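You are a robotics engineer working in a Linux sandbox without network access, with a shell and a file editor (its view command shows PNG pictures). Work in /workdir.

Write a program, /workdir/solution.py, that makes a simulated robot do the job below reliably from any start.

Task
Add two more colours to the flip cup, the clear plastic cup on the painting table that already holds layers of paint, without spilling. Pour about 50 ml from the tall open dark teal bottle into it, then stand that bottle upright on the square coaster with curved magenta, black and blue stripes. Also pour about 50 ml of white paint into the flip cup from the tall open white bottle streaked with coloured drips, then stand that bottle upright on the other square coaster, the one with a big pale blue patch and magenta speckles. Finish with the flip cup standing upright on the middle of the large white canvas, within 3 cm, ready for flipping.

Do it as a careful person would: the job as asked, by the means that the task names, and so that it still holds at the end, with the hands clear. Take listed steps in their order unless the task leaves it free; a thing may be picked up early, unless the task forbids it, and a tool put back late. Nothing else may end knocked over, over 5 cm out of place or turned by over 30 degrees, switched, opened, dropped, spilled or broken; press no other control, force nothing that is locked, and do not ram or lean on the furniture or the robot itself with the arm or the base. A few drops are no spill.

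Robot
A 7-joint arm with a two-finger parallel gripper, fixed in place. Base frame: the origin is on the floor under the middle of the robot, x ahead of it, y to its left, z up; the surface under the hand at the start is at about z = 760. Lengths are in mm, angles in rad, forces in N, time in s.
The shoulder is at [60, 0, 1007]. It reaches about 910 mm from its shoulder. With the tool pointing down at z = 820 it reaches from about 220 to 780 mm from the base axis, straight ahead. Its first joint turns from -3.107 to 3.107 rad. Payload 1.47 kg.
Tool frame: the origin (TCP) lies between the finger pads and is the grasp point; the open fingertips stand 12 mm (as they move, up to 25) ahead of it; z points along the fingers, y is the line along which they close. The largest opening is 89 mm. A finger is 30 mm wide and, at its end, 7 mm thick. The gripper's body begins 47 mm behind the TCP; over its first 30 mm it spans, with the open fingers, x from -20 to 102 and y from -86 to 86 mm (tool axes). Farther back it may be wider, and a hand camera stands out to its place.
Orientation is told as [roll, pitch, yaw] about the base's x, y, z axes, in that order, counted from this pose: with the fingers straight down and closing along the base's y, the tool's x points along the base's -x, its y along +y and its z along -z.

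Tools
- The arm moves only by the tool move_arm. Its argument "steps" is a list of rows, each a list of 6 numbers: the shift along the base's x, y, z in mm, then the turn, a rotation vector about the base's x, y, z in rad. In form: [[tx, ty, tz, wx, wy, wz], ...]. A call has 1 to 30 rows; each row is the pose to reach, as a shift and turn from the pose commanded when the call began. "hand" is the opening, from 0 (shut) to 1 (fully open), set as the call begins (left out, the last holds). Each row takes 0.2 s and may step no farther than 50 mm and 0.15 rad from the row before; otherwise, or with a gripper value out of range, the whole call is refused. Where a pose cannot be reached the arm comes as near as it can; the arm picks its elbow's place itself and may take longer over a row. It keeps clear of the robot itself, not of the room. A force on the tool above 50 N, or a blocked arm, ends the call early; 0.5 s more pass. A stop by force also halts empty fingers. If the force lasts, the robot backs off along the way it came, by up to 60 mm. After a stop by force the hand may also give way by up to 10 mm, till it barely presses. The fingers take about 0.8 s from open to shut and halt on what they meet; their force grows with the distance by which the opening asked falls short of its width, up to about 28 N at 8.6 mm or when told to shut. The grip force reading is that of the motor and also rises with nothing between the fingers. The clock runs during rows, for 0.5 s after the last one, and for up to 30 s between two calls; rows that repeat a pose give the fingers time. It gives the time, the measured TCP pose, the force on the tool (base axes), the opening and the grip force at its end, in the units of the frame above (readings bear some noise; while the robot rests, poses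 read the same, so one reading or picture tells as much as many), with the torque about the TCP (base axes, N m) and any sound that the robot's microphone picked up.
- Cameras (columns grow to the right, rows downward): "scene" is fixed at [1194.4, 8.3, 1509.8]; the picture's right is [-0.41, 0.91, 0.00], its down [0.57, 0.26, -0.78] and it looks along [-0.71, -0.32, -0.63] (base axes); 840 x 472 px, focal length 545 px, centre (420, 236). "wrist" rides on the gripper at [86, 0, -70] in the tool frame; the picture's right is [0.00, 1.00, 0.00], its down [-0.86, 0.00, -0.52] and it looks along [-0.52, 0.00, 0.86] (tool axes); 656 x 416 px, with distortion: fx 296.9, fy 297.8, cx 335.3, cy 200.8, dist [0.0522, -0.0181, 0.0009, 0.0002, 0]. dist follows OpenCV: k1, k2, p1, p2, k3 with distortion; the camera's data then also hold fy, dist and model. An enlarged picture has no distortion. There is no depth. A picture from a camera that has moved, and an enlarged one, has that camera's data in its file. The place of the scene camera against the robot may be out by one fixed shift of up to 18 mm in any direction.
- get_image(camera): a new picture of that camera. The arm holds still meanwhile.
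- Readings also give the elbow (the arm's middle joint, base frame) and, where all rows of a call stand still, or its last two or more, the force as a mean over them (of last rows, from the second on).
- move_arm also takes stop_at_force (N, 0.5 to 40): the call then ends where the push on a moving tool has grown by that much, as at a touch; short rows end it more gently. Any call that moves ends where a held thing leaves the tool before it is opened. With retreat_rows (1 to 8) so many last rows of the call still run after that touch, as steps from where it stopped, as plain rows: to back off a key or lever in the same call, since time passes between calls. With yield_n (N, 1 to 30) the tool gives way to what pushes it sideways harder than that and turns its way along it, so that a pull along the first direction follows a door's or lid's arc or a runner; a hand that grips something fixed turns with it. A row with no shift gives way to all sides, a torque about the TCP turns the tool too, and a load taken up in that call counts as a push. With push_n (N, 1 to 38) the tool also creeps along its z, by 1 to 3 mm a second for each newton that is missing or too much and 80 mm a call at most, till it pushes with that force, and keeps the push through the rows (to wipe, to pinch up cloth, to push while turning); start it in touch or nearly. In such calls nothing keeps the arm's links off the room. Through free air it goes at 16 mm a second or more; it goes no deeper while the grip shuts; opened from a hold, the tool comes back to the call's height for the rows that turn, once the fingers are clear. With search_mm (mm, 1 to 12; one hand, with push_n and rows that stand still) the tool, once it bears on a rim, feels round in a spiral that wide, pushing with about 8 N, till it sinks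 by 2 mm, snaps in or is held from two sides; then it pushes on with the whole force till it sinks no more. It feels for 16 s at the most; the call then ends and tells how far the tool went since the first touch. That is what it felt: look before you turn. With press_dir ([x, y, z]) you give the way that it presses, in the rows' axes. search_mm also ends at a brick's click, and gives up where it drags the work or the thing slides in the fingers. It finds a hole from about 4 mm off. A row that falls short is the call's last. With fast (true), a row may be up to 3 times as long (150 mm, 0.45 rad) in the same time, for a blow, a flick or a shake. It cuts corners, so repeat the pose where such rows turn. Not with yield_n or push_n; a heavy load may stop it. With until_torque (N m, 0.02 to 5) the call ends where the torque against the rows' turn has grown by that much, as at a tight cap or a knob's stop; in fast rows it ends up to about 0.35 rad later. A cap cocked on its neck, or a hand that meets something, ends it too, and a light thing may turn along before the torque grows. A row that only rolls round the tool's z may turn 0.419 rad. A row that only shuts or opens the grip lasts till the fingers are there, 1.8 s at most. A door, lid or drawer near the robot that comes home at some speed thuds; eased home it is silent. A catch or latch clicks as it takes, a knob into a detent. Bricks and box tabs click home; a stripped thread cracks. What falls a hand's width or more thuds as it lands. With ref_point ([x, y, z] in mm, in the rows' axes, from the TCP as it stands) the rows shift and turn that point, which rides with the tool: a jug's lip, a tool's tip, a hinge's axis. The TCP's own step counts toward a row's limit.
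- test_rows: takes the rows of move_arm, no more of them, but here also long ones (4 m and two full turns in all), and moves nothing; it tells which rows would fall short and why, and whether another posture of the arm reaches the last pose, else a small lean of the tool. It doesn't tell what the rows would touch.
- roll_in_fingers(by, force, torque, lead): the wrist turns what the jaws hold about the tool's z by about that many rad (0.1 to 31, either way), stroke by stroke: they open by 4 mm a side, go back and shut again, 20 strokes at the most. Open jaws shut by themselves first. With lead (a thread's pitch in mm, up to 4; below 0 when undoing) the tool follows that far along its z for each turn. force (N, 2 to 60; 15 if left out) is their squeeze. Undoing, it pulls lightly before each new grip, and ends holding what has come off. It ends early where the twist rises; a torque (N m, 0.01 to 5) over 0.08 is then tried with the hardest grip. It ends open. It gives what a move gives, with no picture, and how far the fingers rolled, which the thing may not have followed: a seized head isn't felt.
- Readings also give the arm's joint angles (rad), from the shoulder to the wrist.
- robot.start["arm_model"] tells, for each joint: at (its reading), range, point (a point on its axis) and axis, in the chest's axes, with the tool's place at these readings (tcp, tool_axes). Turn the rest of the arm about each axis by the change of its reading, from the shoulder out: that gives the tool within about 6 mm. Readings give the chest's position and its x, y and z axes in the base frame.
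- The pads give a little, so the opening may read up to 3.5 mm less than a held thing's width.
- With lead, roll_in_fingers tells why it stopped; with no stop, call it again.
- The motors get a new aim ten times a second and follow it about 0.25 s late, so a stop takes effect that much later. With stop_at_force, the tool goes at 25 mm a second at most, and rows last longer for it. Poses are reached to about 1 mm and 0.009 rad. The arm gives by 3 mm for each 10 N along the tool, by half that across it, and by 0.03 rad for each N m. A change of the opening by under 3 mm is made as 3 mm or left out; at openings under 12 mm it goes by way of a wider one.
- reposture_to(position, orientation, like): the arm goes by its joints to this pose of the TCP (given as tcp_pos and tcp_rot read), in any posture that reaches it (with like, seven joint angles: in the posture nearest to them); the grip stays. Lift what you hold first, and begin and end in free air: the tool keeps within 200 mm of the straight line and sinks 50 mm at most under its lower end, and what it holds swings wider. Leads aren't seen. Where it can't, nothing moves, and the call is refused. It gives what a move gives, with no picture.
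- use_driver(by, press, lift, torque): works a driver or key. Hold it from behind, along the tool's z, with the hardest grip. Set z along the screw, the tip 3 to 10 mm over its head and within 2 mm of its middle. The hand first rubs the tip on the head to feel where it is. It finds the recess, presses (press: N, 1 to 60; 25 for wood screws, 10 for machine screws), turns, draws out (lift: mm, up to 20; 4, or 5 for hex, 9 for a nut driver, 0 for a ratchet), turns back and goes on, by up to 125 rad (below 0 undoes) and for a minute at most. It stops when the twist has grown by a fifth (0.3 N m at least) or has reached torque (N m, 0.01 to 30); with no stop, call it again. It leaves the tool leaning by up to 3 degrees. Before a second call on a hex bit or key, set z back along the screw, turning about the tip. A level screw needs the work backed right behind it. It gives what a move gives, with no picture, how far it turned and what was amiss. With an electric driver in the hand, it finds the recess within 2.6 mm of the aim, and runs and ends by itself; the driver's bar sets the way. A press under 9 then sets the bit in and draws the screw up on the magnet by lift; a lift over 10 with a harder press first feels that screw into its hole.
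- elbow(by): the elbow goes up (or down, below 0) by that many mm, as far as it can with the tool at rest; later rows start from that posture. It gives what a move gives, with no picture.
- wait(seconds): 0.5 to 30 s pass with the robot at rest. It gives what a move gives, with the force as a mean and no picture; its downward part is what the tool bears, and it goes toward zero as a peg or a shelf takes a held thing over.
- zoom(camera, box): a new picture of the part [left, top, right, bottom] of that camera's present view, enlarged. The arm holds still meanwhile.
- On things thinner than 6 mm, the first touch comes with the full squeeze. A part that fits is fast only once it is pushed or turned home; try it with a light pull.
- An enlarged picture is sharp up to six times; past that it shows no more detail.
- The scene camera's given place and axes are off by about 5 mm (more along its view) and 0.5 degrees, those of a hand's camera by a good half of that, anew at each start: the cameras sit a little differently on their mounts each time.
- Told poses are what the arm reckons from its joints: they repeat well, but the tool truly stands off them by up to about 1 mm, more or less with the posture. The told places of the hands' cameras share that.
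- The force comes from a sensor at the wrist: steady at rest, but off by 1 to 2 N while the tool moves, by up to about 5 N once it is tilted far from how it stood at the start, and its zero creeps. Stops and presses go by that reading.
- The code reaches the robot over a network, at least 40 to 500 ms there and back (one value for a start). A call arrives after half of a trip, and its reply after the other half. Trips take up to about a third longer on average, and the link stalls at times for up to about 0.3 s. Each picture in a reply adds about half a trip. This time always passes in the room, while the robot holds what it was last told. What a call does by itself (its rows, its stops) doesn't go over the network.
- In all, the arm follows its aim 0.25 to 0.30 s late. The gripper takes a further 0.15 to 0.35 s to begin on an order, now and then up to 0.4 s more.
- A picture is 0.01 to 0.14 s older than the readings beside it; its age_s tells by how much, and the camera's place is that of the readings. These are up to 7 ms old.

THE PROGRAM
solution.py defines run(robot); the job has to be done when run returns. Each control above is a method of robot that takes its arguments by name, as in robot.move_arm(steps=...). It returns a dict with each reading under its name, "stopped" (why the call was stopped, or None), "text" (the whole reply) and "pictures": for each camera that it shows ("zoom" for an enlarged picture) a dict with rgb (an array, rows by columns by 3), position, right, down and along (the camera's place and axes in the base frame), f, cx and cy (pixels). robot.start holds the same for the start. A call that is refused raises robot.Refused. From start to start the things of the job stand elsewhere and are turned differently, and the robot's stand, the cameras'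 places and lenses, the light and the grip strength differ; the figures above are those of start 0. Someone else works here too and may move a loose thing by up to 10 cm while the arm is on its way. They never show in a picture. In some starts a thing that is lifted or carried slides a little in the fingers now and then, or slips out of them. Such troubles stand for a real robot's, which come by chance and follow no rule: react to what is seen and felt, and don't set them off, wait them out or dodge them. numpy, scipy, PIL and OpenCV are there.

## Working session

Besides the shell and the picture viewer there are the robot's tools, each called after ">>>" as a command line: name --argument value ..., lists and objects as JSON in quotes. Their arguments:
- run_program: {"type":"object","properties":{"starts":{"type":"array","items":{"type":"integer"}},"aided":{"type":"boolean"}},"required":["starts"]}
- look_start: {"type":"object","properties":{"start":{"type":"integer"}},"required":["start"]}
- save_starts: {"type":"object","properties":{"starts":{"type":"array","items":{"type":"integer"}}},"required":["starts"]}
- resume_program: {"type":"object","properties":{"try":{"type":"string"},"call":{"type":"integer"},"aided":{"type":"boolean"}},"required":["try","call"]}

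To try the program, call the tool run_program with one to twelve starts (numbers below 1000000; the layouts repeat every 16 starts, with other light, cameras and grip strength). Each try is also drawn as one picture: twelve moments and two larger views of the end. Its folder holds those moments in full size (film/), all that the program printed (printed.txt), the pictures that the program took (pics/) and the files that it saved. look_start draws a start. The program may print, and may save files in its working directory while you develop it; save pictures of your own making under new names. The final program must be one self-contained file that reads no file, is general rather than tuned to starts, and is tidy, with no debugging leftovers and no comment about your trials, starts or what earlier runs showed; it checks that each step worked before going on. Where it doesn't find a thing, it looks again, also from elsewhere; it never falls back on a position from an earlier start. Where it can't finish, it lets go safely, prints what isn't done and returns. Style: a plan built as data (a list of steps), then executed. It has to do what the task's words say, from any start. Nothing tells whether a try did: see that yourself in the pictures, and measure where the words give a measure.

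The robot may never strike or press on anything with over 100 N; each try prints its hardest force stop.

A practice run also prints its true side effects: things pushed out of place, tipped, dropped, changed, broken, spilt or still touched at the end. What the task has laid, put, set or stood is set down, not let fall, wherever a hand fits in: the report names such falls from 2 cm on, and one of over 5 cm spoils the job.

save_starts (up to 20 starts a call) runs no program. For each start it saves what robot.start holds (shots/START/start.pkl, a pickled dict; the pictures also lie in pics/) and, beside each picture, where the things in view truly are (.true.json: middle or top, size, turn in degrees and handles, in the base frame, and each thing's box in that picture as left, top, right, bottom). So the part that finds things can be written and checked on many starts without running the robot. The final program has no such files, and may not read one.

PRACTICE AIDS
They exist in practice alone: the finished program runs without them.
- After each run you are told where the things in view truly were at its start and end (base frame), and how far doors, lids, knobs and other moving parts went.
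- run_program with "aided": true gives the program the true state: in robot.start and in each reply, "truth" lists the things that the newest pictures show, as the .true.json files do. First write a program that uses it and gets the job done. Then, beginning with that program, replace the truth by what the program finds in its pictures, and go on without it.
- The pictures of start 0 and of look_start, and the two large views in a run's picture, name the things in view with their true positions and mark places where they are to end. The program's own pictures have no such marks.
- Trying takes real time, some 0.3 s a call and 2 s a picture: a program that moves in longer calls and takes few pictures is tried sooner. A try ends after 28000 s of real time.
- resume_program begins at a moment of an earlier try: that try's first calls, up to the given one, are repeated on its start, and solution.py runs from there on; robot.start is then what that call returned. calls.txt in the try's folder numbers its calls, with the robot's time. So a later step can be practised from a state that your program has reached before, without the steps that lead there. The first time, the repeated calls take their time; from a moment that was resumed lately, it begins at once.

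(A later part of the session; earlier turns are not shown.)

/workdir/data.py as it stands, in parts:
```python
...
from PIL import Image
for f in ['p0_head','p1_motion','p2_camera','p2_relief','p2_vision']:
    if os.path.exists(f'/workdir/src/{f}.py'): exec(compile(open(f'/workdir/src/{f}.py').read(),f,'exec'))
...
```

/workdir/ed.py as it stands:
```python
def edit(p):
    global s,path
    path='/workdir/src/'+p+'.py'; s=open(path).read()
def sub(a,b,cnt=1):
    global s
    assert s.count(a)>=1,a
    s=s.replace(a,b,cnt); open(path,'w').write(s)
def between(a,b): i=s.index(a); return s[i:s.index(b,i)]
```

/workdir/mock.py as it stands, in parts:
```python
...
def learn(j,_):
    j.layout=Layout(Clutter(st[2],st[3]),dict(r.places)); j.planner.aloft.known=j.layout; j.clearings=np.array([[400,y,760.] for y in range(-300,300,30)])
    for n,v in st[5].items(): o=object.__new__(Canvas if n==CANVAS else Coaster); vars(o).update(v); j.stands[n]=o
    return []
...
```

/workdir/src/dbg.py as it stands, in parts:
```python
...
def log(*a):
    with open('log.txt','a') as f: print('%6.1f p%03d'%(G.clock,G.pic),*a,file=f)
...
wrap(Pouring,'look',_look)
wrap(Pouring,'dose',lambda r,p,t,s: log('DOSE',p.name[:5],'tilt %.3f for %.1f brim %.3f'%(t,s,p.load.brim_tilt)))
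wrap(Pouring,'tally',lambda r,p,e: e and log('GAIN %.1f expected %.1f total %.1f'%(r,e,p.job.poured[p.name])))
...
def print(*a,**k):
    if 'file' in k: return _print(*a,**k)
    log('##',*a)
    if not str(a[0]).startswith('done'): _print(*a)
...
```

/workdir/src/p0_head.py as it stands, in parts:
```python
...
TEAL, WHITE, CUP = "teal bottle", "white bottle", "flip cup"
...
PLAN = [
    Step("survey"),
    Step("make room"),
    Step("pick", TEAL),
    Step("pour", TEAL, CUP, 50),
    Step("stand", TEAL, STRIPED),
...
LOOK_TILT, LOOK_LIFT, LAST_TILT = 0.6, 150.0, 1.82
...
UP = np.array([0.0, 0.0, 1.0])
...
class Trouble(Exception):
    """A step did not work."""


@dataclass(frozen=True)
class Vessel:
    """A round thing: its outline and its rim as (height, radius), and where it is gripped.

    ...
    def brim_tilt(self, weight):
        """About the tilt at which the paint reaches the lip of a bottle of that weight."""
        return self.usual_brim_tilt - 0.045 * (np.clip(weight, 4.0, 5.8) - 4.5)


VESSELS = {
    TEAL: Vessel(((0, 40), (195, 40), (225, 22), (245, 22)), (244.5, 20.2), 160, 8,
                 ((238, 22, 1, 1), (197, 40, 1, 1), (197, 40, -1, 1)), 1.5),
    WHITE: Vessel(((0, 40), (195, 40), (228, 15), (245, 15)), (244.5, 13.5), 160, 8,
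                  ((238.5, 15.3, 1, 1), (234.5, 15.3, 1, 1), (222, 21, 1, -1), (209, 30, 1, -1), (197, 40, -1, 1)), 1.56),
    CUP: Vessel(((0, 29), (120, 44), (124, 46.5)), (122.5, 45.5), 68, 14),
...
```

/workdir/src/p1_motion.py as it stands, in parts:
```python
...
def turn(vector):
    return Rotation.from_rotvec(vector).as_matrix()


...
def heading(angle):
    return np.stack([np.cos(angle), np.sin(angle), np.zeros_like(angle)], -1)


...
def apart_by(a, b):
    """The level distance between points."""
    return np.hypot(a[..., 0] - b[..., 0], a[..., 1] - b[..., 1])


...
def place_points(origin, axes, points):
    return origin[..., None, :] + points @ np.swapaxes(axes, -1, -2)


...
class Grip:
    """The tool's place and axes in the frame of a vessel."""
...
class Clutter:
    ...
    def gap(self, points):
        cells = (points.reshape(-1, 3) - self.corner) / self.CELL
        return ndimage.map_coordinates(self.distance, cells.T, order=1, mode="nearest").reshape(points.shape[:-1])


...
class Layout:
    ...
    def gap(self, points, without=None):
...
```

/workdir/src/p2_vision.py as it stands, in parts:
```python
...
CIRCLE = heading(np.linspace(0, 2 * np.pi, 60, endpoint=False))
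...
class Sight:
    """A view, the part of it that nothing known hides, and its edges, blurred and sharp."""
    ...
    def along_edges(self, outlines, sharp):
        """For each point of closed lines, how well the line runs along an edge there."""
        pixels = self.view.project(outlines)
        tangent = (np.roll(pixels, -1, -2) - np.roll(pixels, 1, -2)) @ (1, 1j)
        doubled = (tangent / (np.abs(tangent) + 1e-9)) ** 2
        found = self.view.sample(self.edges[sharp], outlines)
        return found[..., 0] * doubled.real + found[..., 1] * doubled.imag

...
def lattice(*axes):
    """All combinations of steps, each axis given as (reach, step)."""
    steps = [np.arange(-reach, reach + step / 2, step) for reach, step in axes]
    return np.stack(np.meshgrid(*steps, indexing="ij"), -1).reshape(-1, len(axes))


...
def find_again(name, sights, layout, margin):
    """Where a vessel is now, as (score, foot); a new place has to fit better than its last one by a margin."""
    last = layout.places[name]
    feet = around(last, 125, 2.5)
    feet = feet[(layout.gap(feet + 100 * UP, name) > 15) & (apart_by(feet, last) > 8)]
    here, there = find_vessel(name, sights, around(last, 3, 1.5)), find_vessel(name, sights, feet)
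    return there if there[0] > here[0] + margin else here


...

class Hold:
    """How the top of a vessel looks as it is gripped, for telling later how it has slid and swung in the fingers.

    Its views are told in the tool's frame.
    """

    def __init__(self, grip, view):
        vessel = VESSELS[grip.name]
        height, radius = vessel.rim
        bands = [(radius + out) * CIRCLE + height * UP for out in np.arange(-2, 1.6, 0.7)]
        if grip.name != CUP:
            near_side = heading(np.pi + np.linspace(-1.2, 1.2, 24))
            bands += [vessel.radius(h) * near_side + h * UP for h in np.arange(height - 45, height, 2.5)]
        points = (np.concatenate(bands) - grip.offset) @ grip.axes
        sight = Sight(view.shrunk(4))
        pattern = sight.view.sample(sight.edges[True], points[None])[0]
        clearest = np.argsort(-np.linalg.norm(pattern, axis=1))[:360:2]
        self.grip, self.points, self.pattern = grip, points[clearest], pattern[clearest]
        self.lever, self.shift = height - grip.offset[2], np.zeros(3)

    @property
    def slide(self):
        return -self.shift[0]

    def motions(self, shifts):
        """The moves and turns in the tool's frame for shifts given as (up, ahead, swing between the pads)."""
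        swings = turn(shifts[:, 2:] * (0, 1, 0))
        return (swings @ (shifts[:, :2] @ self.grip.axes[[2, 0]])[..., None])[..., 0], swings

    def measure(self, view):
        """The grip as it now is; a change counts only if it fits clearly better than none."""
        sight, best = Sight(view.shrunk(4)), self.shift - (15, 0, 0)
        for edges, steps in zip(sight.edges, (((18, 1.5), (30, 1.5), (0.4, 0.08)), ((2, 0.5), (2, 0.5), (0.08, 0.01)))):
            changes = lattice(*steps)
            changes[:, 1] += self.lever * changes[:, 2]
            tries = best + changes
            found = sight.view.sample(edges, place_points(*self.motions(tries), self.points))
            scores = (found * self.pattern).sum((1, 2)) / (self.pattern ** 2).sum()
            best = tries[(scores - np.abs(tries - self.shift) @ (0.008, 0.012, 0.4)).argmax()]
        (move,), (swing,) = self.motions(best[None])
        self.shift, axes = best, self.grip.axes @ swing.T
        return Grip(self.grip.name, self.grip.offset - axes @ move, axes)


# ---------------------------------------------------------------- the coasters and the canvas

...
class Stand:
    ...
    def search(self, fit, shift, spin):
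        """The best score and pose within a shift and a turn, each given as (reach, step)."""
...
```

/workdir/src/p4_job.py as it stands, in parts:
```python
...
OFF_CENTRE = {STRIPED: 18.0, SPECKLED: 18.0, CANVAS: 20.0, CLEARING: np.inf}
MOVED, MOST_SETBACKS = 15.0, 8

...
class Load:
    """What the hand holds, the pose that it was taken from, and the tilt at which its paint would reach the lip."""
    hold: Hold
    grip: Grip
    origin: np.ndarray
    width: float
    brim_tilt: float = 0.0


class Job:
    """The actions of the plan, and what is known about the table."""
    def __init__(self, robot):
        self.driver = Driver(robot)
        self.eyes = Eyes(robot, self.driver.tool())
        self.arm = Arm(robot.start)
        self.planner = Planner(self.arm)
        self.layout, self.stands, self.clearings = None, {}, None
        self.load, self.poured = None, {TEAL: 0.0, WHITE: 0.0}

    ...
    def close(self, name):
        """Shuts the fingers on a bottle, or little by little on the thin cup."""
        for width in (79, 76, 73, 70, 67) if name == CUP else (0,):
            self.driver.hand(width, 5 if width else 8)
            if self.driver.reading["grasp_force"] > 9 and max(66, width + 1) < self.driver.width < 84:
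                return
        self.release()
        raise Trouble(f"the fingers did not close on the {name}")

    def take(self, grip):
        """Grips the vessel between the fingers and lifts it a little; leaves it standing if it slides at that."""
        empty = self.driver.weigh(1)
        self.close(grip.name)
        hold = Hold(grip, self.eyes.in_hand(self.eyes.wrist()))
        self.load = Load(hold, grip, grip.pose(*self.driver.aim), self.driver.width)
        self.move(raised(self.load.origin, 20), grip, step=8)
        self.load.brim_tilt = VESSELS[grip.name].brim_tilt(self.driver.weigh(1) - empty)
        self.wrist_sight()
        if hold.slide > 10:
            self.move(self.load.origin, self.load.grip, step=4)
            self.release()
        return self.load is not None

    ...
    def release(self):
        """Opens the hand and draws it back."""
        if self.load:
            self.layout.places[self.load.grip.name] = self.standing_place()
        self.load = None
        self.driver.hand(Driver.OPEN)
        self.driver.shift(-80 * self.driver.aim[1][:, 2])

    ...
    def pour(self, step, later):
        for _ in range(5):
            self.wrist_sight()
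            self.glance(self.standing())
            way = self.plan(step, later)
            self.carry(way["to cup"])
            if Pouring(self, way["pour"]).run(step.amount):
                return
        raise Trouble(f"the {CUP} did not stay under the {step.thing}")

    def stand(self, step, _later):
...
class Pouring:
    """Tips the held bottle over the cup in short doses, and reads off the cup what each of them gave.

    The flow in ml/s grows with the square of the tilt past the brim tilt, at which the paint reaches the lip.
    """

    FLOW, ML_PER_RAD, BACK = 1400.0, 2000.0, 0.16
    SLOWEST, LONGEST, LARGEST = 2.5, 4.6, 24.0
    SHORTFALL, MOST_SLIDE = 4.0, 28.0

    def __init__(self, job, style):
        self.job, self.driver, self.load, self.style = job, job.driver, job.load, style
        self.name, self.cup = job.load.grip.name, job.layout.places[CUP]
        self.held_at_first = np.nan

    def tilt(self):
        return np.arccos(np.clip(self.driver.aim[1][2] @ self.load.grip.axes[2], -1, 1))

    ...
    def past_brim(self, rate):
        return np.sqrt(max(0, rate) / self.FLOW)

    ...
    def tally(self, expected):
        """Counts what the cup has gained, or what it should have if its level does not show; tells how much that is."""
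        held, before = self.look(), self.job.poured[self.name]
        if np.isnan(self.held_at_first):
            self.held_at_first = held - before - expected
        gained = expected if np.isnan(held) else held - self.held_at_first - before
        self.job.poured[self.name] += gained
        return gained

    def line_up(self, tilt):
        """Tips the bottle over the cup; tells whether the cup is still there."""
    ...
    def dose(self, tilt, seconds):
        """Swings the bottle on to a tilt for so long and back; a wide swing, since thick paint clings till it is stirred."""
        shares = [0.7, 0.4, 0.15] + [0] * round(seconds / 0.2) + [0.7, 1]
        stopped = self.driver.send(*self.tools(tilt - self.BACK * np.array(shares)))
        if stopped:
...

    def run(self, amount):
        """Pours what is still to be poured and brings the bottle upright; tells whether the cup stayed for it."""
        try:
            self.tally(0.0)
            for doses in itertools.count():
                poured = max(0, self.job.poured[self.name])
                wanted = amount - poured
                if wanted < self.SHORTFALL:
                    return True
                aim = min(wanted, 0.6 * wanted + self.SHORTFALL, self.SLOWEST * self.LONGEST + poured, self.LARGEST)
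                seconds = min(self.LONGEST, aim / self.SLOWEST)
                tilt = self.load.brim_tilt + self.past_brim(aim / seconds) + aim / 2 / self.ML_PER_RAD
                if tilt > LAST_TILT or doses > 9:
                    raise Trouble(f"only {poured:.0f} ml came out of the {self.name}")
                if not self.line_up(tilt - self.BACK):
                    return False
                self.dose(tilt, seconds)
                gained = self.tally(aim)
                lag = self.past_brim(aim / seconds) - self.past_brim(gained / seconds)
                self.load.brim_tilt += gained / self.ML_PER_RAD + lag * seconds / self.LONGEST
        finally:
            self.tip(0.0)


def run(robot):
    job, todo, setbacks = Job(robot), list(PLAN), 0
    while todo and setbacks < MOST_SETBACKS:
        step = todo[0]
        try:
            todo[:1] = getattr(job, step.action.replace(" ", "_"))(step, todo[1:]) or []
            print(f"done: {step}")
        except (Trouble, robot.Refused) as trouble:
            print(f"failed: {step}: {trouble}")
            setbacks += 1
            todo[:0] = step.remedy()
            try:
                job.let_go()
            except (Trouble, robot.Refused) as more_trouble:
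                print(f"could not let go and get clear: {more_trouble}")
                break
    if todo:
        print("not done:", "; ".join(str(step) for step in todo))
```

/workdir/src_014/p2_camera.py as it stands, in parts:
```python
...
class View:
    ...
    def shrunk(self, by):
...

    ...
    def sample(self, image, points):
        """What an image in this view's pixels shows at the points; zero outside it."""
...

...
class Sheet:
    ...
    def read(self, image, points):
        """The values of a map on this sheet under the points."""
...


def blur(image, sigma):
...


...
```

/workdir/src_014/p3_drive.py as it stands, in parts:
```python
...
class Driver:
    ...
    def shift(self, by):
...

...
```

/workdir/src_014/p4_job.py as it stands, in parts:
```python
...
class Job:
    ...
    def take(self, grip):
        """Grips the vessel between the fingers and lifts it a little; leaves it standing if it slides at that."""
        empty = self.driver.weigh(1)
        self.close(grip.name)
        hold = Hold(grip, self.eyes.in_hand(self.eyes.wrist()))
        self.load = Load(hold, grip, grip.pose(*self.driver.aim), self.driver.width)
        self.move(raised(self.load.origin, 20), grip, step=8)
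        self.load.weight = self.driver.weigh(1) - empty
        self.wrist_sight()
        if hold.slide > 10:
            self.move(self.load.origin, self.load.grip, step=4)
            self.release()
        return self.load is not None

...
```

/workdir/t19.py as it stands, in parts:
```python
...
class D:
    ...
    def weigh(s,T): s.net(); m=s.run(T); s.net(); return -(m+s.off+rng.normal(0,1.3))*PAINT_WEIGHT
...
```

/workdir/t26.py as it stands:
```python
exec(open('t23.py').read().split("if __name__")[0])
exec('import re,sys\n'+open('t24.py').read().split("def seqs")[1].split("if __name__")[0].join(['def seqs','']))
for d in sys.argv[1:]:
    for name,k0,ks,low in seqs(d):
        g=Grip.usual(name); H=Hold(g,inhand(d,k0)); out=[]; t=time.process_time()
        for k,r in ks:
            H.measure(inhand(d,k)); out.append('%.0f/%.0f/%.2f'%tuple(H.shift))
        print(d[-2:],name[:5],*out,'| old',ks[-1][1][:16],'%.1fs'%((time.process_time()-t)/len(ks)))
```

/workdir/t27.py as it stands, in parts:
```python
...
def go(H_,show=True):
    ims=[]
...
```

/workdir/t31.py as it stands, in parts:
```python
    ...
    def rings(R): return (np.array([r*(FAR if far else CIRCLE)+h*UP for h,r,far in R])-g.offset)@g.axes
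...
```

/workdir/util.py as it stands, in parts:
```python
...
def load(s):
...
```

View /workdir/pics/f4.png

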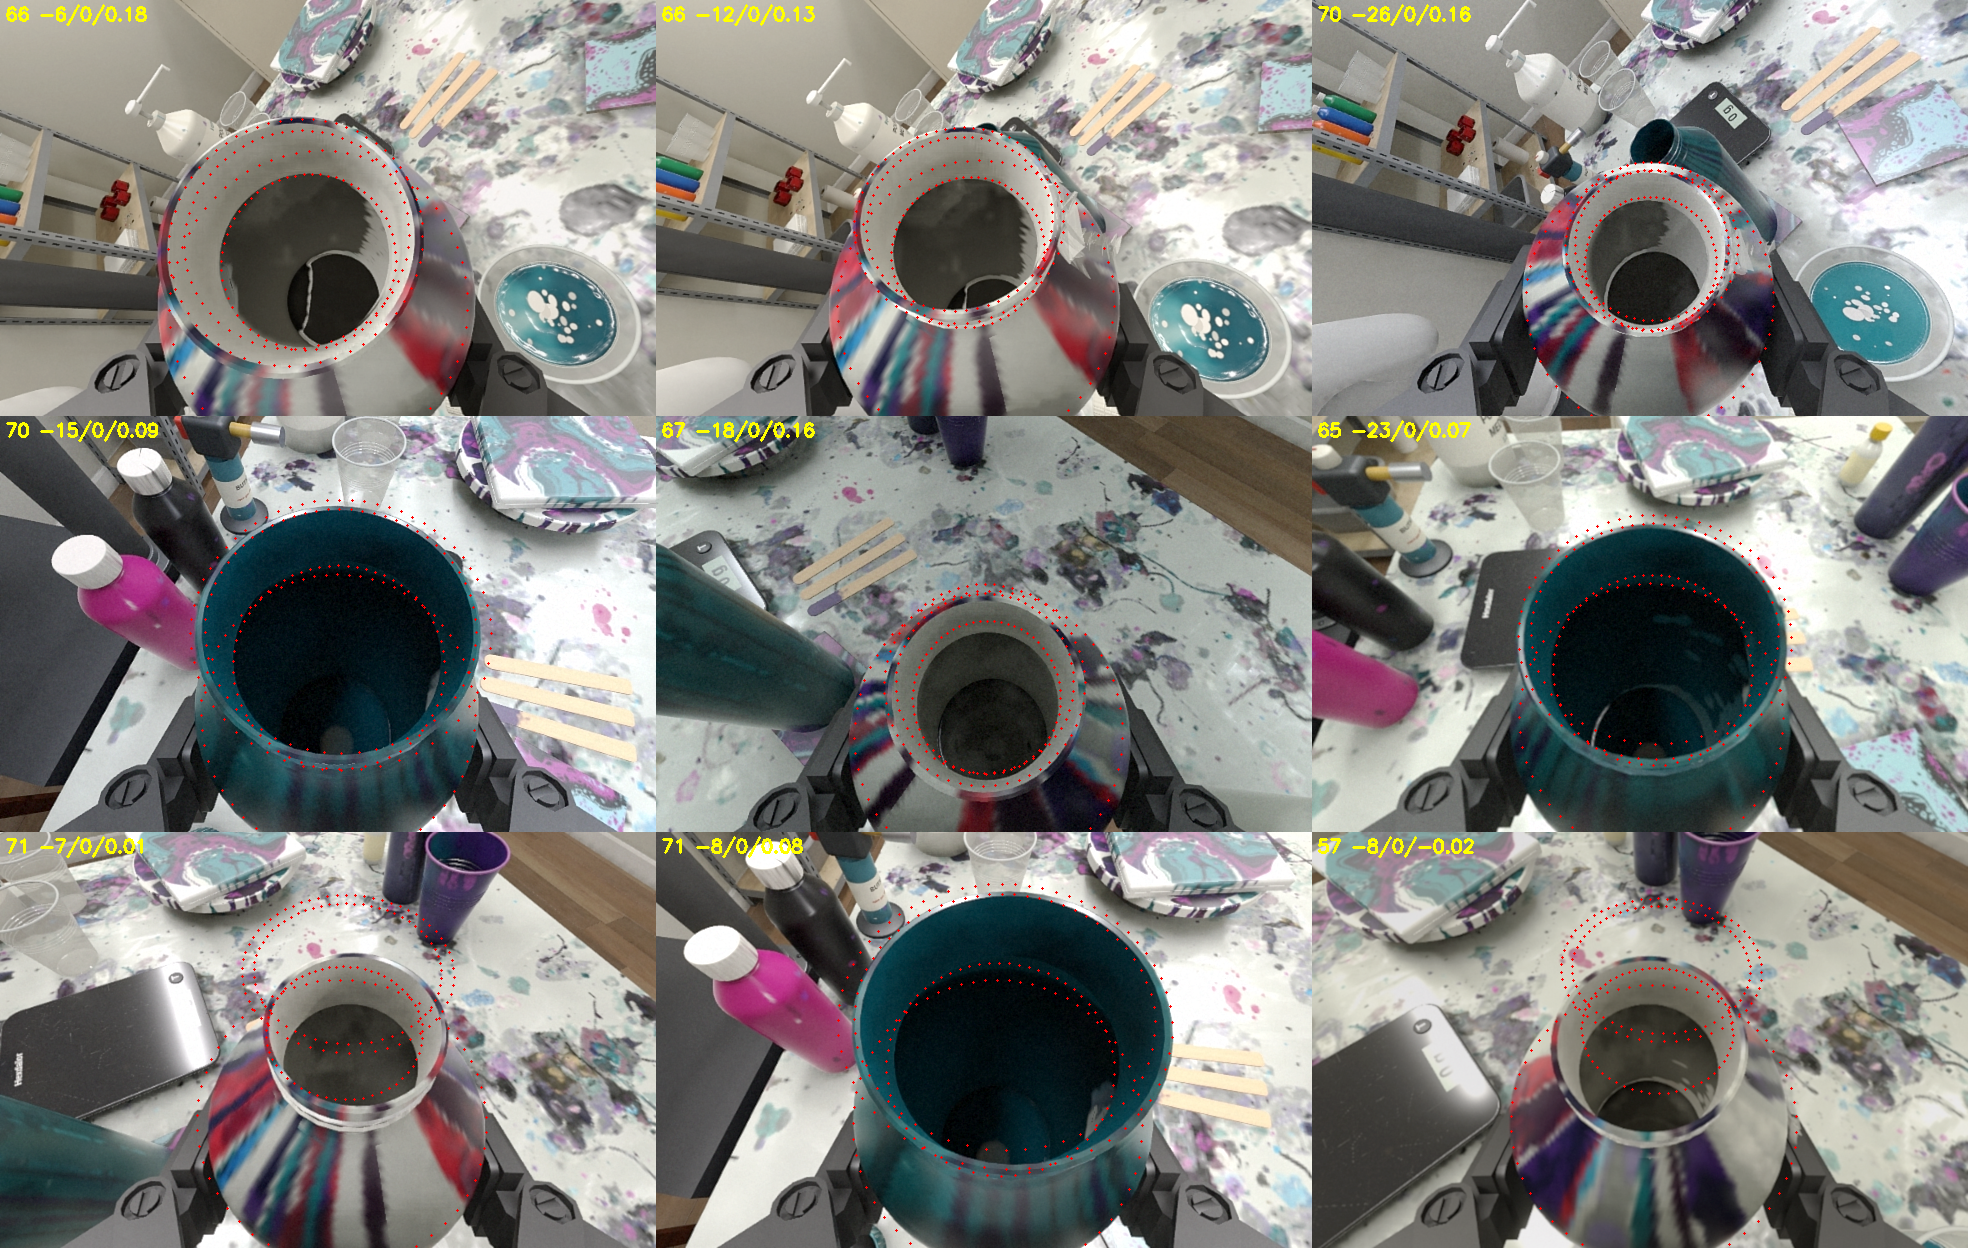

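```bash
cd /workdir; cat > t34.py <<'E'
exec(open('t27.py').read().split("if __name__=='__main__': go")[0])
import sys
def slopes(view,sigma):
    image = blur(np.log(view.image.mean(2) + 20), sigma)
    g = np.dstack([cv2.Sobel(image, cv2.CV_32F, *order, scale=sigma / 8) for order in ((1, 0), (0, 1))])
    return g/(np.linalg.norm(g,axis=2,keepdims=True)+0.02)
RINGS={TEAL:[(245,20.3)],WHITE:[(245,13.6),(230.5,12.7)],CUP:[(122.5,45.5)]}
class H6(Hold):
    S=4; W=(0.005,0.012,0.3); A=1.0; G=0.0; B=1
    def field(s,sight,sharp): return np.dstack([sight.edges[sharp],s.A*slopes(sight.view,(2.0,1.0)[sharp])])
    def __init__(self, grip, view):
        vessel = VESSELS[grip.name]
        height, radius = vessel.rim
        self.rings=(np.array([r*CIRCLE+h*UP for h,r in RINGS[grip.name]])-grip.offset)@grip.axes
        sight = Sight(view.shrunk(self.S)); best=np.zeros(3)
        if self.B:
          for sharp,step in ((False,(4,1)),(True,(1,.25))):
            tries=best+lattice(step,step,step); sc=sight.along_edges(tries[:,None,None]+self.rings,sharp).mean((1,2)); best=tries[sc.argmax()]
        self.base=best
        parts = [[(radius + out) * CIRCLE + height * UP for out in np.arange(-2, 1.6, 0.7)]]
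        if grip.name != CUP:
            far_side = heading(np.linspace(-1.5, 1.5, 24))
            parts += [[(radius - 0.7) * far_side + h * UP for h in np.arange(height - 25, height - 8, 1.0)],
                      [-vessel.radius(h) * far_side + h * UP for h in np.arange(height - 45, height, 2.5)]]
        F=self.field(sight,1); P=[];Q=[]
        for part,n in zip(parts,(160,100,160)):
            points = (np.concatenate(part) - grip.offset) @ grip.axes
            pattern = sight.view.sample(F, points[None]+self.base)[0]
            c = np.argsort(-np.linalg.norm(pattern, axis=1))[:n:2]; P.append(points[c]); Q.append(pattern[c])
        self.grip, self.points, self.pattern = grip, np.concatenate(P), np.concatenate(Q)
        self.lever, self.shift = height - grip.offset[2], np.zeros(3)
    def measure(self, view):
        sight, best = Sight(view.shrunk(self.S)), self.shift - (10, 0, 0)
        for sharp, steps in zip((1,1),(((18, .7), (0, 1), (0.26, 0.007)), ((1, 0.25), (0, 0.5), (0.01, 0.0025)))):
            tries = best + lattice(*steps); m=self.motions(tries)
            found = sight.view.sample(self.field(sight,sharp), place_points(*m, self.points)+self.base)
            scores = (found * self.pattern).sum((1, 2)) / (self.pattern ** 2).sum()
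            if self.G:
                pts=place_points(*m, self.rings.reshape(-1,3))+self.base
                scores+=self.G*sight.along_edges(pts.reshape(-1,60,3),sharp).reshape(len(tries),-1).mean(1)
            i=(scores - np.abs(tries - self.shift) @ self.W).argmax(); best = tries[i]
        (move,), (swing,) = self.motions(best[None])
        self.shift, axes = best.copy(), self.grip.axes @ swing.T; self.score=scores[i]
        return Grip(self.grip.name, self.grip.offset - axes @ (move+self.base), axes)
if __name__=='__main__':
    exec(sys.argv[1]); save=lambda im,f,_s=save: _s(cv2.resize(im,None,fx=.6,fy=.6,interpolation=cv2.INTER_AREA),sys.argv[2]); go(H6)
E
export OMP_NUM_THREADS=1; nproc
(python t34.py "H6.B=0" pics/g1.png | grep white > o1.txt) & (python t34.py "H6.B=1" pics/g2.png | grep white > o2.txt) & (python t34.py "H6.B=1;H6.G=.6" pics/g3.png > o3.txt) & wait; for i in 1 2 3; do echo; sed -e 's#/-\?0/#/#g' o$i.txt; done
```

```text
1

66 white -0/-0.00 -0/0.00 -5/0.03 -6/0.07 -10/0.12 -10/0.12 -10/0.12 -10/0.12 -8/0.16 -7/0.16 -7/0.16 -7/0.19 -7/0.18
66 white -0/-0.00 -0/0.00 -5/0.01 -10/0.05 -6/0.06 -9/0.06 -6/0.06 -13/0.13 -11/0.13 -11/0.13 -11/0.13 -12/0.13 -10/0.13 -13/0.13 -10/0.13
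70 white -0/-0.00 -0/0.00 -9/0.02 -8/0.02 -9/0.02 -9/0.02 -12/0.06 -22/0.09 -21/0.08 -30/0.15 -26/0.16
67 white -0/0.00 -0/0.00 -0/0.00 -0/0.00 -0/0.00 -0/0.00 -0/0.01 -0/0.00 -0/0.01 -0/0.00 -0/0.01 -0/0.01 -0/0.01 -10/0.11 -11/0.11 -17/0.14 -20/0.16 -20/0.16 -20/0.16 -20/0.16
71 white -0/0.00 -0/0.00 -1/-0.00 -6/0.02 -5/0.02 -6/0.01 -10/0.06 -11/0.06 -9/0.06 -10/0.06 -12/0.07 -13/0.07
57 white -0/-0.00 -0/-0.00 -0/-0.00 -1/-0.01 -2/0.03 -3/0.07 -4/0.12 -5/0.12 -8/0.12 -8/0.11

66 white -0/-0.00 -0/-0.00 -5/0.02 -7/0.06 -11/0.10 -11/0.10 -11/0.10 -11/0.10 -9/0.15 -7/0.14 -7/0.14 -7/0.18 -7/0.17
66 white -0/-0.00 -0/-0.00 -6/0.01 -10/0.05 -8/0.05 -9/0.05 -8/0.05 -12/0.09 -12/0.12 -13/0.08 -13/0.12 -13/0.08 -12/0.12 -13/0.08 -11/0.12
70 white 0/0.00 0/0.00 -5/0.05 -14/0.02 -11/0.03 -11/0.03 -13/0.07 -29/0.08 -31/0.08 -31/0.19 -30/0.19
67 white -0/0.00 -0/0.00 0/0.01 0/0.01 0/0.00 0/0.00 -0/0.01 -0/0.00 0/0.01 -0/0.00 0/0.01 0/0.01 0/0.01 -9/0.12 -9/0.13 -15/0.16 -18/0.17 -19/0.17 -17/0.16 -17/0.17
71 white -0/-0.00 -0/0.00 -1/0.00 -6/0.01 -4/0.02 -6/0.01 -10/0.05 -10/0.05 -9/0.05 -9/0.05 -14/0.06 -14/0.06
57 white -0/-0.00 -0/-0.00 -0/-0.00 -0/-0.00 -1/0.03 -4/0.06 -7/0.10 -8/0.10 -9/0.09 -9/0.09

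66 white -0/-0.00 -0/0.00 -4/0.03 -7/0.06 -11/0.10 -10/0.10 -10/0.10 -10/0.09 -8/0.15 -7/0.14 -7/0.14 -5/0.16 -5/0.16
66 white -0/-0.00 -0/-0.00 -4/0.01 -9/0.04 -9/0.04 -8/0.04 -9/0.04 -12/0.11 -12/0.11 -12/0.11 -13/0.12 -12/0.11 -12/0.11 -12/0.11 -12/0.11
70 white 0/0.00 0/0.00 -10/0.04 -10/0.04 -10/0.04 -10/0.04 -14/0.06 -23/0.10 -22/0.11 -31/0.20 -27/0.20
70 teal  -0/-0.00 -0/-0.00 -0/-0.01 -2/0.02 -2/0.02 -2/0.02 -2/0.03 -2/0.03 -8/0.08 -7/0.09 -7/0.08 -7/0.09 -7/0.09 -8/0.08 -15/0.10 -15/0.10
67 white -0/0.00 0/0.00 1/0.01 1/0.01 0/0.01 -0/0.00 -0/0.01 -0/0.00 0/0.01 0/0.01 1/0.01 0/0.01 0/0.01 -9/0.13 -9/0.14 -15/0.16 -18/0.17 -18/0.18 -17/0.17 -17/0.17
65 teal  -0/-0.00 -0/-0.00 -5/0.02 -5/0.02 -11/0.03 -18/0.06 -18/0.06 -18/0.06 -18/0.06 -18/0.06 -18/0.06 -18/0.06 -23/0.07 -23/0.07
71 white -0/-0.00 -0/0.00 -1/0.00 -6/0.01 -5/0.02 -6/0.02 -10/0.05 -11/0.04 -10/0.05 -12/0.04 -14/0.06 -14/0.06
71 teal  -0/-0.00 -0/-0.00 -1/-0.01 -1/-0.01 -1/-0.01 -2/0.08 -1/0.08 -2/0.08 -1/0.08 -2/0.08 -7/0.09 -8/0.09 -8/0.09 -8/0.09
57 white -0/-0.00 -0/0.00 -0/-0.00 -0/-0.00 -2/0.03 -6/0.06 -9/0.10 -9/0.10 -11/0.09 -12/0.09
```

```bash
cd /workdir; cp -r src src_015; cat > e1.py <<'E'
exec(open('ed.py').read())
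edit('p2_vision')
sub(between('class Hold:','# ---------------------------------------------------------------- the coasters'),'''class Hold:
    """How the top of a vessel looks as it is gripped, for telling later how it has slid and swung in the fingers.

    Its views are told in the tool's frame. A shift is (up, ahead, swing between the pads); only the tapered cup
    creeps ahead.
    """

    BOTTLE_SEARCH = (((18, 0.7), (0, 1), (0.26, 0.007)), ((1, 0.25), (0, 1), (0.01, 0.0025)))
    CUP_SEARCH = (((18, 1.5), (24, 1.2), (0.32, 0.08)), ((2, 0.5), (2, 0.5), (0.08, 0.01)))

    def __init__(self, grip, view):
        vessel = VESSELS[grip.name]
        height, radius = vessel.rim
        parts = [(160, [(radius + out) * CIRCLE + height * UP for out in np.arange(-2, 1.6, 0.7)])]
        self.search, self.lever = self.CUP_SEARCH, height - grip.offset[2]
        if grip.name != CUP:
            far_side = heading(np.linspace(-1.5, 1.5, 24))
            inner_neck = [(radius - 0.7) * far_side + h * UP for h in np.arange(height - 25, height - 8)]
            shoulder = [-vessel.radius(h) * far_side + h * UP for h in np.arange(height - 45, height, 2.5)]
            parts += [(100, inner_neck), (160, shoulder)]
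            self.search, self.lever = self.BOTTLE_SEARCH, 0.0
        edges, clearest = self.edges(view), []
        for count, bands in parts:
            points = (np.concatenate(bands) - grip.offset) @ grip.axes
            clearest.append(points[np.argsort(-np.linalg.norm(edges(points[None])[0], axis=1))[:count:2]])
        self.grip, self.points, self.shift = grip, np.concatenate(clearest), np.zeros(3)
        self.pattern = edges(self.points[None])[0]

    @property
    def slide(self):
        return -self.shift[0]

    @staticmethod
    def edges(view):
        """A function that tells, for points, how the edge there runs and which side of it is the brighter."""
        small = view.shrunk(4)
        brightness = blur(np.log(small.image.mean(2) + 20), 1.0)
        slope = np.dstack([cv2.Sobel(brightness, cv2.CV_32F, *order, scale=1 / 8) for order in ((1, 0), (0, 1))])
        both = np.dstack([Sight(small).edges[True], slope / (np.linalg.norm(slope, axis=2, keepdims=True) + 0.02)])
        return lambda points: small.sample(both, points)

    def motions(self, shifts):
        """The moves and turns in the tool's frame for some shifts."""
        swings = turn(shifts[:, 2:] * (0, 1, 0))
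        return (swings @ (shifts[:, :2] @ self.grip.axes[[2, 0]])[..., None])[..., 0], swings

    def measure(self, view):
        """The grip as it now is; a change counts only if it fits clearly better than none."""
        edges, best = self.edges(view), self.shift - (10, 0, 0)
        for steps in self.search:
            changes = lattice(*steps)
            changes[:, 1] += self.lever * changes[:, 2]
            tries = best + changes
            found = edges(place_points(*self.motions(tries), self.points))
            scores = (found * self.pattern).sum((1, 2)) / (self.pattern ** 2).sum()
            best = tries[(scores - np.abs(tries - self.shift) @ (0.005, 0.012, 0.3)).argmax()]
        (move,), (swing,) = self.motions(best[None])
        self.shift, axes = best, self.grip.axes @ swing.T
        return Grip(self.grip.name, self.grip.offset - axes @ move, axes)


''')
sub('''    feet = feet[(layout.gap(feet + 100 * UP, name) > 15) & (apart_by(feet, last) > 8)]''','''    away = apart_by(feet, last)
    feet = feet[(layout.gap(feet + 100 * UP, name) > 15) & (away > 8) & (away < 120)]''')
E
python e1.py; time python t26.py runs/015_start6[45789] runs/015_start7* runs/014_start5[79] | sed -e 's#0/0/0.00#.#g' -e 's#-\.#.#g' -e 's#-0/0/-0.00#.#g' -e 's#0/0/-0.00#.#g'
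```

```text
64 teal  . . -3/0/0.01 -3/0/0.02 -3/0/0.01 -3/0/0.02 -3/0/0.01 -3/0/0.02 -5/0/0.01 -6/0/0.00 -16/0/0.01 -16/0/0.01 | old [-14.5   -0.15   0.2s
64 white . . . -2/0/0.04 -0/0/0.05 -2/0/0.05 -0/0/0.05 -2/0/0.05 -0/0/0.05 -2/0/0.05 -0/0/0.05 1/0/0.06 2/0/0.07 1/0/0.04 | old [-2.   -0.12  0. 0.1s
64 flip  -0/-0/0.00 -0/-0/0.00 -1/-0/-0.06 -0/-0/-0.07 | old [-0.5   0.82 -0. 0.1s
65 flip  -0/2/0.04 -0/2/0.04 -0/3/0.05 0/3/0.05 | old [-0.5  -0.59 -0. 0.2s
65 teal  . . -5/0/0.02 -5/0/0.02 -10/0/0.04 -17/0/0.06 -17/0/0.06 -17/0/0.06 -16/0/0.06 -17/0/0.06 -17/0/0.06 -17/0/0.06 -23/0/0.07 -23/0/0.07 | old [-22.5   -2.12   0.2s
65 white . . -0/0/-0.01 . . -0/0/-0.01 -0/0/-0.01 . -4/0/-0.04 -2/0/-0.02 -4/0/-0.04 -4/0/-0.01 -4/0/-0.01 -4/0/-0.01 | old [-5.5  -0.31  0. 0.1s
65 flip  -1/1/0.02 -1/1/0.02 -2/-0/0.02 -0/-1/-0.02 | old [-1.5   3.27  0. 0.2s
67 teal  . . -1/0/-0.02 -1/0/-0.02 -1/0/-0.02 -1/0/-0.02 -1/0/-0.03 -1/0/-0.02 -1/0/-0.02 -1/0/-0.01 -1/0/-0.02 -1/0/-0.02 -1/0/-0.02 -1/0/-0.01 -1/0/-0.02 -1/0/-0.02 -7/0/0.02 -6/0/0.02 | old [-7.    1.38  0. 0.1s
67 white . . . . . . -0/0/0.01 . -0/0/0.01 . -0/0/0.01 -0/0/0.01 -0/0/0.01 -10/0/0.11 -11/0/0.11 -17/0/0.14 -20/0/0.16 -20/0/0.16 -20/0/0.16 -20/0/0.16 | old [-18.    -2.36   0.1s
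67 flip  -0/1/0.01 -0/1/0.01 -0/-0/0.00 -0/-0/0.00 | old [0.   1.55 0.01] 0.1s
68 flip  -0/1/0.01 -0/1/0.01 -0/-0/0.00 -0/-0/0.00 | old [-1.5   2.27  0. 0.1s
68 teal  . . . . -0/0/0.01 -0/0/0.01 -0/0/0.01 -0/0/0.01 -0/0/0.01 -0/0/0.01 -0/0/0.01 -0/0/0.01 -0/0/0.01 -0/0/0.01 | old [ 0.   -0.15  0. 0.1s
68 white . . . . . . . . . . . . . . . . | old [0. 0. 0.] w 79. 0.1s
68 flip  -1/1/0.02 -1/1/0.02 -2/0/0.01 -2/0/0.02 | old [-2.  2.  0.] w  0.1s
69 flip  0/-0/0.00 0/-0/0.00 0/-0/0.00 0/1/0.01 | old [-2.    2.73  0. 0.1s
69 teal  . . . . . . . . . . . . . . . . | old [0. 0. 0.] w 79. 0.1s
69 white . . . -1/0/0.00 . -1/0/0.00 -0/0/0.01 -0/0/0.01 -0/0/0.01 -0/0/0.01 0/0/0.01 -1/0/0.01 -0/0/0.01 0/0/0.01 0/0/0.01 0/0/0.01 | old [ 0.5  -0.15  0. 0.1s
69 flip  -0/1/0.02 -0/1/0.02 -0/-1/-0.01 -0/-1/-0.02 | old [-1.5   3.81  0. 0.1s
70 teal  -17/0/-0.02 | old [-16.5   -0.19   0.1s
70 teal  . . . -2/0/0.02 -2/0/0.02 -2/0/0.02 -2/0/0.02 -2/0/0.02 -8/0/0.08 -8/0/0.08 -8/0/0.08 -8/0/0.08 -8/0/0.08 -8/0/0.07 -15/0/0.09 -15/0/0.09 | old [-15.5    0.8    0.1s
70 white . . -9/0/0.02 -8/0/0.02 -9/0/0.02 -9/0/0.02 -12/0/0.06 -22/0/0.09 -21/0/0.08 -30/0/0.15 -26/0/0.16 | old [-34.    -4.39   0.2s
70 white . . . . -2/0/-0.00 -1/0/-0.00 -2/0/-0.00 -1/0/-0.01 -2/0/-0.01 -2/0/-0.02 -2/0/0.00 -1/0/0.00 -2/0/-0.00 -2/0/-0.00 | old [-2.5  0.5  0. ] 0.1s
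70 flip  0/-0/0.00 0/-0/0.00 0/-0/0.00 0/-0/0.00 | old [0.   0.55 0.01] 0.1s
71 teal  . . -1/0/-0.01 -1/0/-0.01 -1/0/-0.01 -2/0/0.08 -2/0/0.08 -2/0/0.08 -1/0/0.08 -2/0/0.08 -7/0/0.09 -7/0/0.09 -8/0/0.09 -8/0/0.09 | old [-7.5   1.3   0. 0.1s
71 white . . -1/0/-0.00 -6/0/0.02 -5/0/0.02 -6/0/0.01 -10/0/0.06 -11/0/0.06 -9/0/0.06 -10/0/0.06 -12/0/0.07 -13/0/0.07 | old [-15.    -0.77   0.1s
71 flip  . . -0/1/0.01 -0/1/0.01 | old [0.   0.55 0.01] 0.1s
57 flip  -0/-0/0.00 -0/-0/0.00 . -1/1/0.00 | old [-0.6  -0.01] w  0.1s
57 teal  . . -1/0/-0.00 -1/0/0.00 -1/0/0.00 . . -1/0/0.01 -1/0/0.00 -2/0/0.00 -2/0/-0.01 -3/0/-0.01 | old [-2.4  -0.02] w  0.1s
57 white . . . -1/0/-0.01 -2/0/0.03 -3/0/0.07 -4/0/0.12 -5/0/0.12 -8/0/0.12 -8/0/0.11 | old [-12.    0.1] w  0.1s
57 flip  0/-0/0.00 0/-0/0.00 -4/-1/-0.01 -4/-1/-0.03 | old [-3.   -0.02] w  0.1s
59 flip  -0/-0/0.00 -0/-0/0.00 0/-0/0.00 0/1/0.01 | old [-0.6  -0.03] w  0.2s
59 teal  -16/0/-0.05 | old [-15.6   -0.05]  0.1s
59 teal  -16/0/-0.01 | old [-15.    -0.01]  0.1s
59 teal  . . . . -0/0/-0.01 -0/0/-0.01 -1/0/-0.01 -3/0/-0.01 -2/0/-0.00 -2/0/-0.00 | old [-2.4  0. ] w 77 0.1s
59 white . . . . -0/0/-0.01 -0/0/-0.01 -0/0/-0.02 -0/0/-0.01 | old [ 0.6  -0.01] w  0.1s
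59 flip  -1/1/0.01 -1/1/0.01 -8/5/-0.23 -7/5/-0.23 | old [-6.6  -0.12] w  0.1s
real	0m42.219s
user	0m32.980s
sys	0m11.312s
```

```bash
cd /workdir; cat > e2.py <<'E'
exec(open('ed.py').read())
edit('p0_head')
sub('''    """A step did not work."""
''','''    """A step did not work."""


class Hopeless(Exception):
    """A step did not work, and would not if it were tried again."""
''')
sub('np.clip(weight, 4.0, 5.8)','np.clip(weight, 4.0, 5.2)')
edit('p4_job')
sub('MOVED, MOST_SETBACKS = 15.0, 8','MOVED, MOST_SETBACKS = 15.0, 5')
sub('''    """What the hand holds, the pose that it was taken from, and the tilt at which its paint would reach the lip."""''','''    """What the hand holds, the pose that it was taken from, and how wide it is."""''')
sub('''    width: float
    brim_tilt: float = 0.0
''','''    width: float
''')
sub('''        self.load, self.poured = None, {TEAL: 0.0, WHITE: 0.0}''','''        self.load, self.poured, self.brim_tilts = None, {TEAL: 0.0, WHITE: 0.0}, {}''')
sub('''        self.load.brim_tilt = VESSELS[grip.name].brim_tilt(self.driver.weigh(1) - empty)
''','''        weight = self.driver.weigh(1) - empty
''')
sub('''            self.release()
        return self.load is not None
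''','''            self.release()
            return False
        self.brim_tilts.setdefault(grip.name, VESSELS[grip.name].brim_tilt(weight))
        return True
''')
sub('''.run(step.amount):
                return
''','''.run(step.amount):
                print(f"the {CUP} has gained {self.poured[step.thing]:.0f} ml from the {step.thing}")
                return
''')
sub('''    SHORTFALL, MOST_SLIDE = 4.0, 28.0
''','''    SHORTFALL, SHORTFALL_TOPPED_UP = 6.0, 9.0
    MOST_DOSES, MOST_SLIDE = 8, 24.0
''')
sub('''            self.held_at_first = held - before - expected
''','''            self.held_at_first = held - before - expected
        if held < self.held_at_first:
            self.held_at_first = (self.held_at_first + held) / 2
''')
sub(between('    def run(self, amount):','        finally:'),'''    def learn(self, aim, seconds, gained):
        """Corrects the brim tilt by what a dose gave; only so far for one weak dose once the paint has been flowing."""
        if self.job.poured[self.name] - gained > 15:
            gained = max(gained, 0.4 * aim)
        lag = self.past_brim(aim / seconds) - self.past_brim(gained / seconds)
        self.job.brim_tilts[self.name] += gained / self.ML_PER_RAD + lag * seconds / self.LONGEST

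    def run(self, amount):
        """Pours what is still to be poured and brings the bottle upright; tells whether the cup stayed for it."""
        try:
            self.tally(0.0)
            shortfall = self.SHORTFALL
            for doses in itertools.count():
                poured = max(0, self.job.poured[self.name])
                wanted = amount - poured
                if wanted < shortfall:
                    return True
                aim = min(wanted + 1, 0.6 * wanted + 7, self.SLOWEST * self.LONGEST + poured, self.LARGEST)
                seconds = min(self.LONGEST, aim / self.SLOWEST)
                tilt = self.job.brim_tilts[self.name] + self.past_brim(aim / seconds) + aim / 2 / self.ML_PER_RAD
                if tilt > LAST_TILT or doses == self.MOST_DOSES:
                    raise Hopeless(f"only {poured:.0f} ml were seen to come out of the {self.name}")
                if not self.line_up(tilt - self.BACK):
                    return False
                self.dose(tilt, seconds)
                self.learn(aim, seconds, self.tally(aim))
                if aim > wanted:
                    shortfall = self.SHORTFALL_TOPPED_UP
''')
sub('''    job, todo, setbacks = Job(robot), list(PLAN), 0''','''    job, todo, given_up, setbacks = Job(robot), list(PLAN), [], 0''')
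sub('''        except (Trouble, robot.Refused) as trouble:
            print(f"failed''','''        except Hopeless as trouble:
            print(f"given up: {step}: {trouble}")
            given_up.append(todo.pop(0))
        except (Trouble, robot.Refused) as trouble:
            print(f"failed''')
sub('''    if todo:
        print("not done:", "; ".join(str(step) for step in todo))''','''    if given_up or todo:
        print("not done:", "; ".join(str(step) for step in given_up + todo))''')
edit('dbg')
sub('p.load.brim_tilt','p.job.brim_tilts[p.name]')
E
python e2.py; grep -h "find.*scene" runs/015_*/log.txt runs/014_*/log.txt | python -c "
import sys,re,numpy as np
far=[];near=[]
for l in sys.stdin:
    m=re.search(r'find (\w+) +scene ([\d.]+) shift \[\s*(\S+)\s+(\S+?)\s*\]',l)
    if m:
        d=np.hypot(float(m[3]),float(m[4])); (far if d>15 else near).append((m[1],float(m[2]),round(d)))
print(len(near),len(far)); print(sorted(far,key=lambda x:-x[1])[:25])
for n in ('teal','white','flip'): print(n,np.percentile([s for a,s,d in near if a==n],[5,10,25,50,75,95]))
"
cat > t35.py <<'E'
import numpy as np
rng=np.random.default_rng(0)
def trial(plus=1,k0=7,short=6,short2=9,floor=.4,bias=0,sig=0.022,F=1400,S=2000,N=6000,rb=0):
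    fin,ns=[],[]
    pb=lambda r:np.sqrt(max(0,r)/F)
    for i in range(N):
        pw=rng.uniform(1.5,2.3); k=F*0.06**2/0.06**pw*np.exp(rng.normal(0,.25)); St=rng.uniform(1300,2400); on=bias+rng.normal(0,sig); dt=rng.normal(-.4,.3)
        out=0; brim=0; base=rng.normal(0,1.8); got=0; n=0; sf=short
        while got<=50-sf and n<8:
            p=max(0,got); w=50-p; aim=min(w+plus,.6*w+k0,11.5+p,24); sec=min(4.6,aim/2.5); a=brim+pb(aim/sec)+aim/2/S+rng.normal(0,.005)
            if not(a-on-out/St<.045 and rng.random()<.15):
                for _ in range(10): out+=k*max(0,a-on-out/St)**pw*max(0,sec+dt)/10
            h=out+rng.normal(0,1.8)+rb
            if h<base: base=(base+h)/2
            g=h-base-got; c=max(g,floor*aim) if got>15 else g; got+=g; n+=1
            brim+=c/S+(pb(aim/sec)-pb(c/sec))*sec/4.6
            if aim>w: sf=short2
        fin.append(out); ns.append(n)
    fin=np.array(fin); print(dict(plus=plus,k0=k0,short=short,s2=short2,floor=floor,bias=bias,rb=rb),'%.1f+-%.1f'%(fin.mean(),fin.std()),np.percentile(fin,[.1,1,99,99.9]).round(0),'>60: %.3f <40: %.3f'%((fin>60).mean(),(fin<40).mean()),'n %.2f max %d'%(np.mean(ns),max(ns)))
trial(); trial(short=5,short2=8); trial(short=4,short2=7); trial(plus=0); trial(plus=2,k0=8); trial(floor=0); trial(floor=.6); trial(bias=.02); trial(bias=-.02); trial(rb=-4); trial(short=5,short2=8,rb=-4)
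E
python t35.py
```

```text
506 22
[('flip', 0.47, 168), ('white', 0.37, 104), ('teal', 0.35, 134), ('flip', 0.33, 119), ('teal', 0.33, 92), ('white', 0.32, 105), ('teal', 0.32, 109), ('teal', 0.32, 163), ('flip', 0.32, 147), ('flip', 0.32, 148), ('flip', 0.3, 119), ('white', 0.3, 89), ('teal', 0.3, 54), ('white', 0.29, 86), ('teal', 0.28, 128), ('flip', 0.27, 116), ('flip', 0.26, 117), ('teal', 0.26, 123), ('flip', 0.25, 116), ('flip', 0.24, 117), ('white', 0.23, 47), ('white', 0.23, 106)]
teal [0.189  0.425  0.4875 0.52   0.5625 0.67  ]
white [0.366 0.38  0.41  0.48  0.52  0.59 ]
flip [0.356 0.47  0.56  0.64  0.72  0.79 ]
{'plus': 1, 'k0': 7, 'short': 6, 's2': 9, 'floor': 0.4, 'bias': 0, 'rb': 0} 50.5+-5.0 [38. 40. 64. 73.] >60: 0.035 <40: 0.007 n 3.09 max 6
{'plus': 1, 'k0': 7, 'short': 5, 's2': 8, 'floor': 0.4, 'bias': 0, 'rb': 0} 50.9+-4.8 [39. 41. 64. 75.] >60: 0.037 <40: 0.004 n 3.16 max 6
{'plus': 1, 'k0': 7, 'short': 4, 's2': 7, 'floor': 0.4, 'bias': 0, 'rb': 0} 51.3+-4.6 [39. 42. 64. 73.] >60: 0.040 <40: 0.002 n 3.21 max 6
{'plus': 0, 'k0': 7, 'short': 6, 's2': 9, 'floor': 0.4, 'bias': 0, 'rb': 0} 50.4+-4.8 [39. 41. 64. 72.] >60: 0.033 <40: 0.003 n 3.14 max 6
{'plus': 2, 'k0': 8, 'short': 6, 's2': 9, 'floor': 0.4, 'bias': 0, 'rb': 0} 51.1+-5.2 [38. 41. 65. 73.] >60: 0.048 <40: 0.006 n 3.08 max 6
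{'plus': 1, 'k0': 7, 'short': 6, 's2': 9, 'floor': 0, 'bias': 0, 'rb': 0} 50.8+-5.5 [38. 41. 70. 85.] >60: 0.045 <40: 0.003 n 3.09 max 6
{'plus': 1, 'k0': 7, 'short': 6, 's2': 9, 'floor': 0.6, 'bias': 0, 'rb': 0} 50.5+-4.9 [38. 41. 63. 69.] >60: 0.032 <40: 0.008 n 3.12 max 5
{'plus': 1, 'k0': 7, 'short': 6, 's2': 9, 'floor': 0.4, 'bias': 0.02, 'rb': 0} 50.2+-4.8 [39. 41. 63. 70.] >60: 0.028 <40: 0.005 n 3.67 max 7
{'plus': 1, 'k0': 7, 'short': 6, 's2': 9, 'floor': 0.4, 'bias': -0.02, 'rb': 0} 51.5+-5.7 [38. 41. 67. 85.] >60: 0.067 <40: 0.006 n 2.51 max 5
{'plus': 1, 'k0': 7, 'short': 6, 's2': 9, 'floor': 0.4, 'bias': 0, 'rb': -4} 54.5+-5.1 [41. 44. 68. 76.] >60: 0.134 <40: 0.000 n 3.15 max 6
{'plus': 1, 'k0': 7, 'short': 5, 's2': 8, 'floor': 0.4, 'bias': 0, 'rb': -4} 54.7+-4.8 [43. 45. 68. 76.] >60: 0.136 <40: 0.000 n 3.20 max 7
```

```bash
cd /workdir; sed -i '$d' t35.py; cat >> t35.py <<'E'
for k0 in (4,5,6): trial(plus=0,k0=k0,floor=.5); trial(plus=0,k0=k0,floor=.5,rb=-3)
trial(plus=0,k0=4,floor=.5,short=7); trial(plus=-1,k0=4,floor=.5,short=6); trial(plus=0,k0=4,floor=.5,bias=-.02); trial(plus=0,k0=4,floor=.5,bias=.02)
E
python t35.py
```

```text
{'plus': 0, 'k0': 4, 'short': 6, 's2': 9, 'floor': 0.5, 'bias': 0, 'rb': 0} 49.7+-4.4 [39. 41. 62. 67.] >60: 0.018 <40: 0.004 n 3.26 max 6
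{'plus': 0, 'k0': 4, 'short': 6, 's2': 9, 'floor': 0.5, 'bias': 0, 'rb': -3} 52.6+-4.5 [41. 43. 64. 72.] >60: 0.052 <40: 0.000 n 3.27 max 7
{'plus': 0, 'k0': 5, 'short': 6, 's2': 9, 'floor': 0.5, 'bias': 0, 'rb': 0} 50.0+-4.5 [39. 41. 62. 71.] >60: 0.021 <40: 0.005 n 3.19 max 6
{'plus': 0, 'k0': 5, 'short': 6, 's2': 9, 'floor': 0.5, 'bias': 0, 'rb': -3} 52.9+-4.6 [41. 44. 65. 72.] >60: 0.069 <40: 0.000 n 3.23 max 6
{'plus': 0, 'k0': 6, 'short': 6, 's2': 9, 'floor': 0.5, 'bias': 0, 'rb': 0} 50.2+-4.6 [39. 41. 62. 70.] >60: 0.026 <40: 0.003 n 3.16 max 6
{'plus': 0, 'k0': 6, 'short': 6, 's2': 9, 'floor': 0.5, 'bias': 0, 'rb': -3} 53.1+-4.7 [42. 44. 66. 75.] >60: 0.081 <40: 0.000 n 3.17 max 6
{'plus': 0, 'k0': 4, 'short': 7, 's2': 9, 'floor': 0.5, 'bias': 0, 'rb': 0} 49.2+-4.6 [37. 40. 61. 70.] >60: 0.015 <40: 0.011 n 3.17 max 6
{'plus': -1, 'k0': 4, 'short': 6, 's2': 9, 'floor': 0.5, 'bias': 0, 'rb': 0} 49.4+-4.3 [39. 41. 61. 69.] >60: 0.014 <40: 0.005 n 3.26 max 6
{'plus': 0, 'k0': 4, 'short': 6, 's2': 9, 'floor': 0.5, 'bias': -0.02, 'rb': 0} 50.4+-5.3 [38. 41. 67. 85.] >60: 0.039 <40: 0.004 n 2.64 max 6
{'plus': 0, 'k0': 4, 'short': 6, 's2': 9, 'floor': 0.5, 'bias': 0.02, 'rb': 0} 49.4+-4.2 [39. 41. 61. 66.] >60: 0.013 <40: 0.005 n 3.85 max 7
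```

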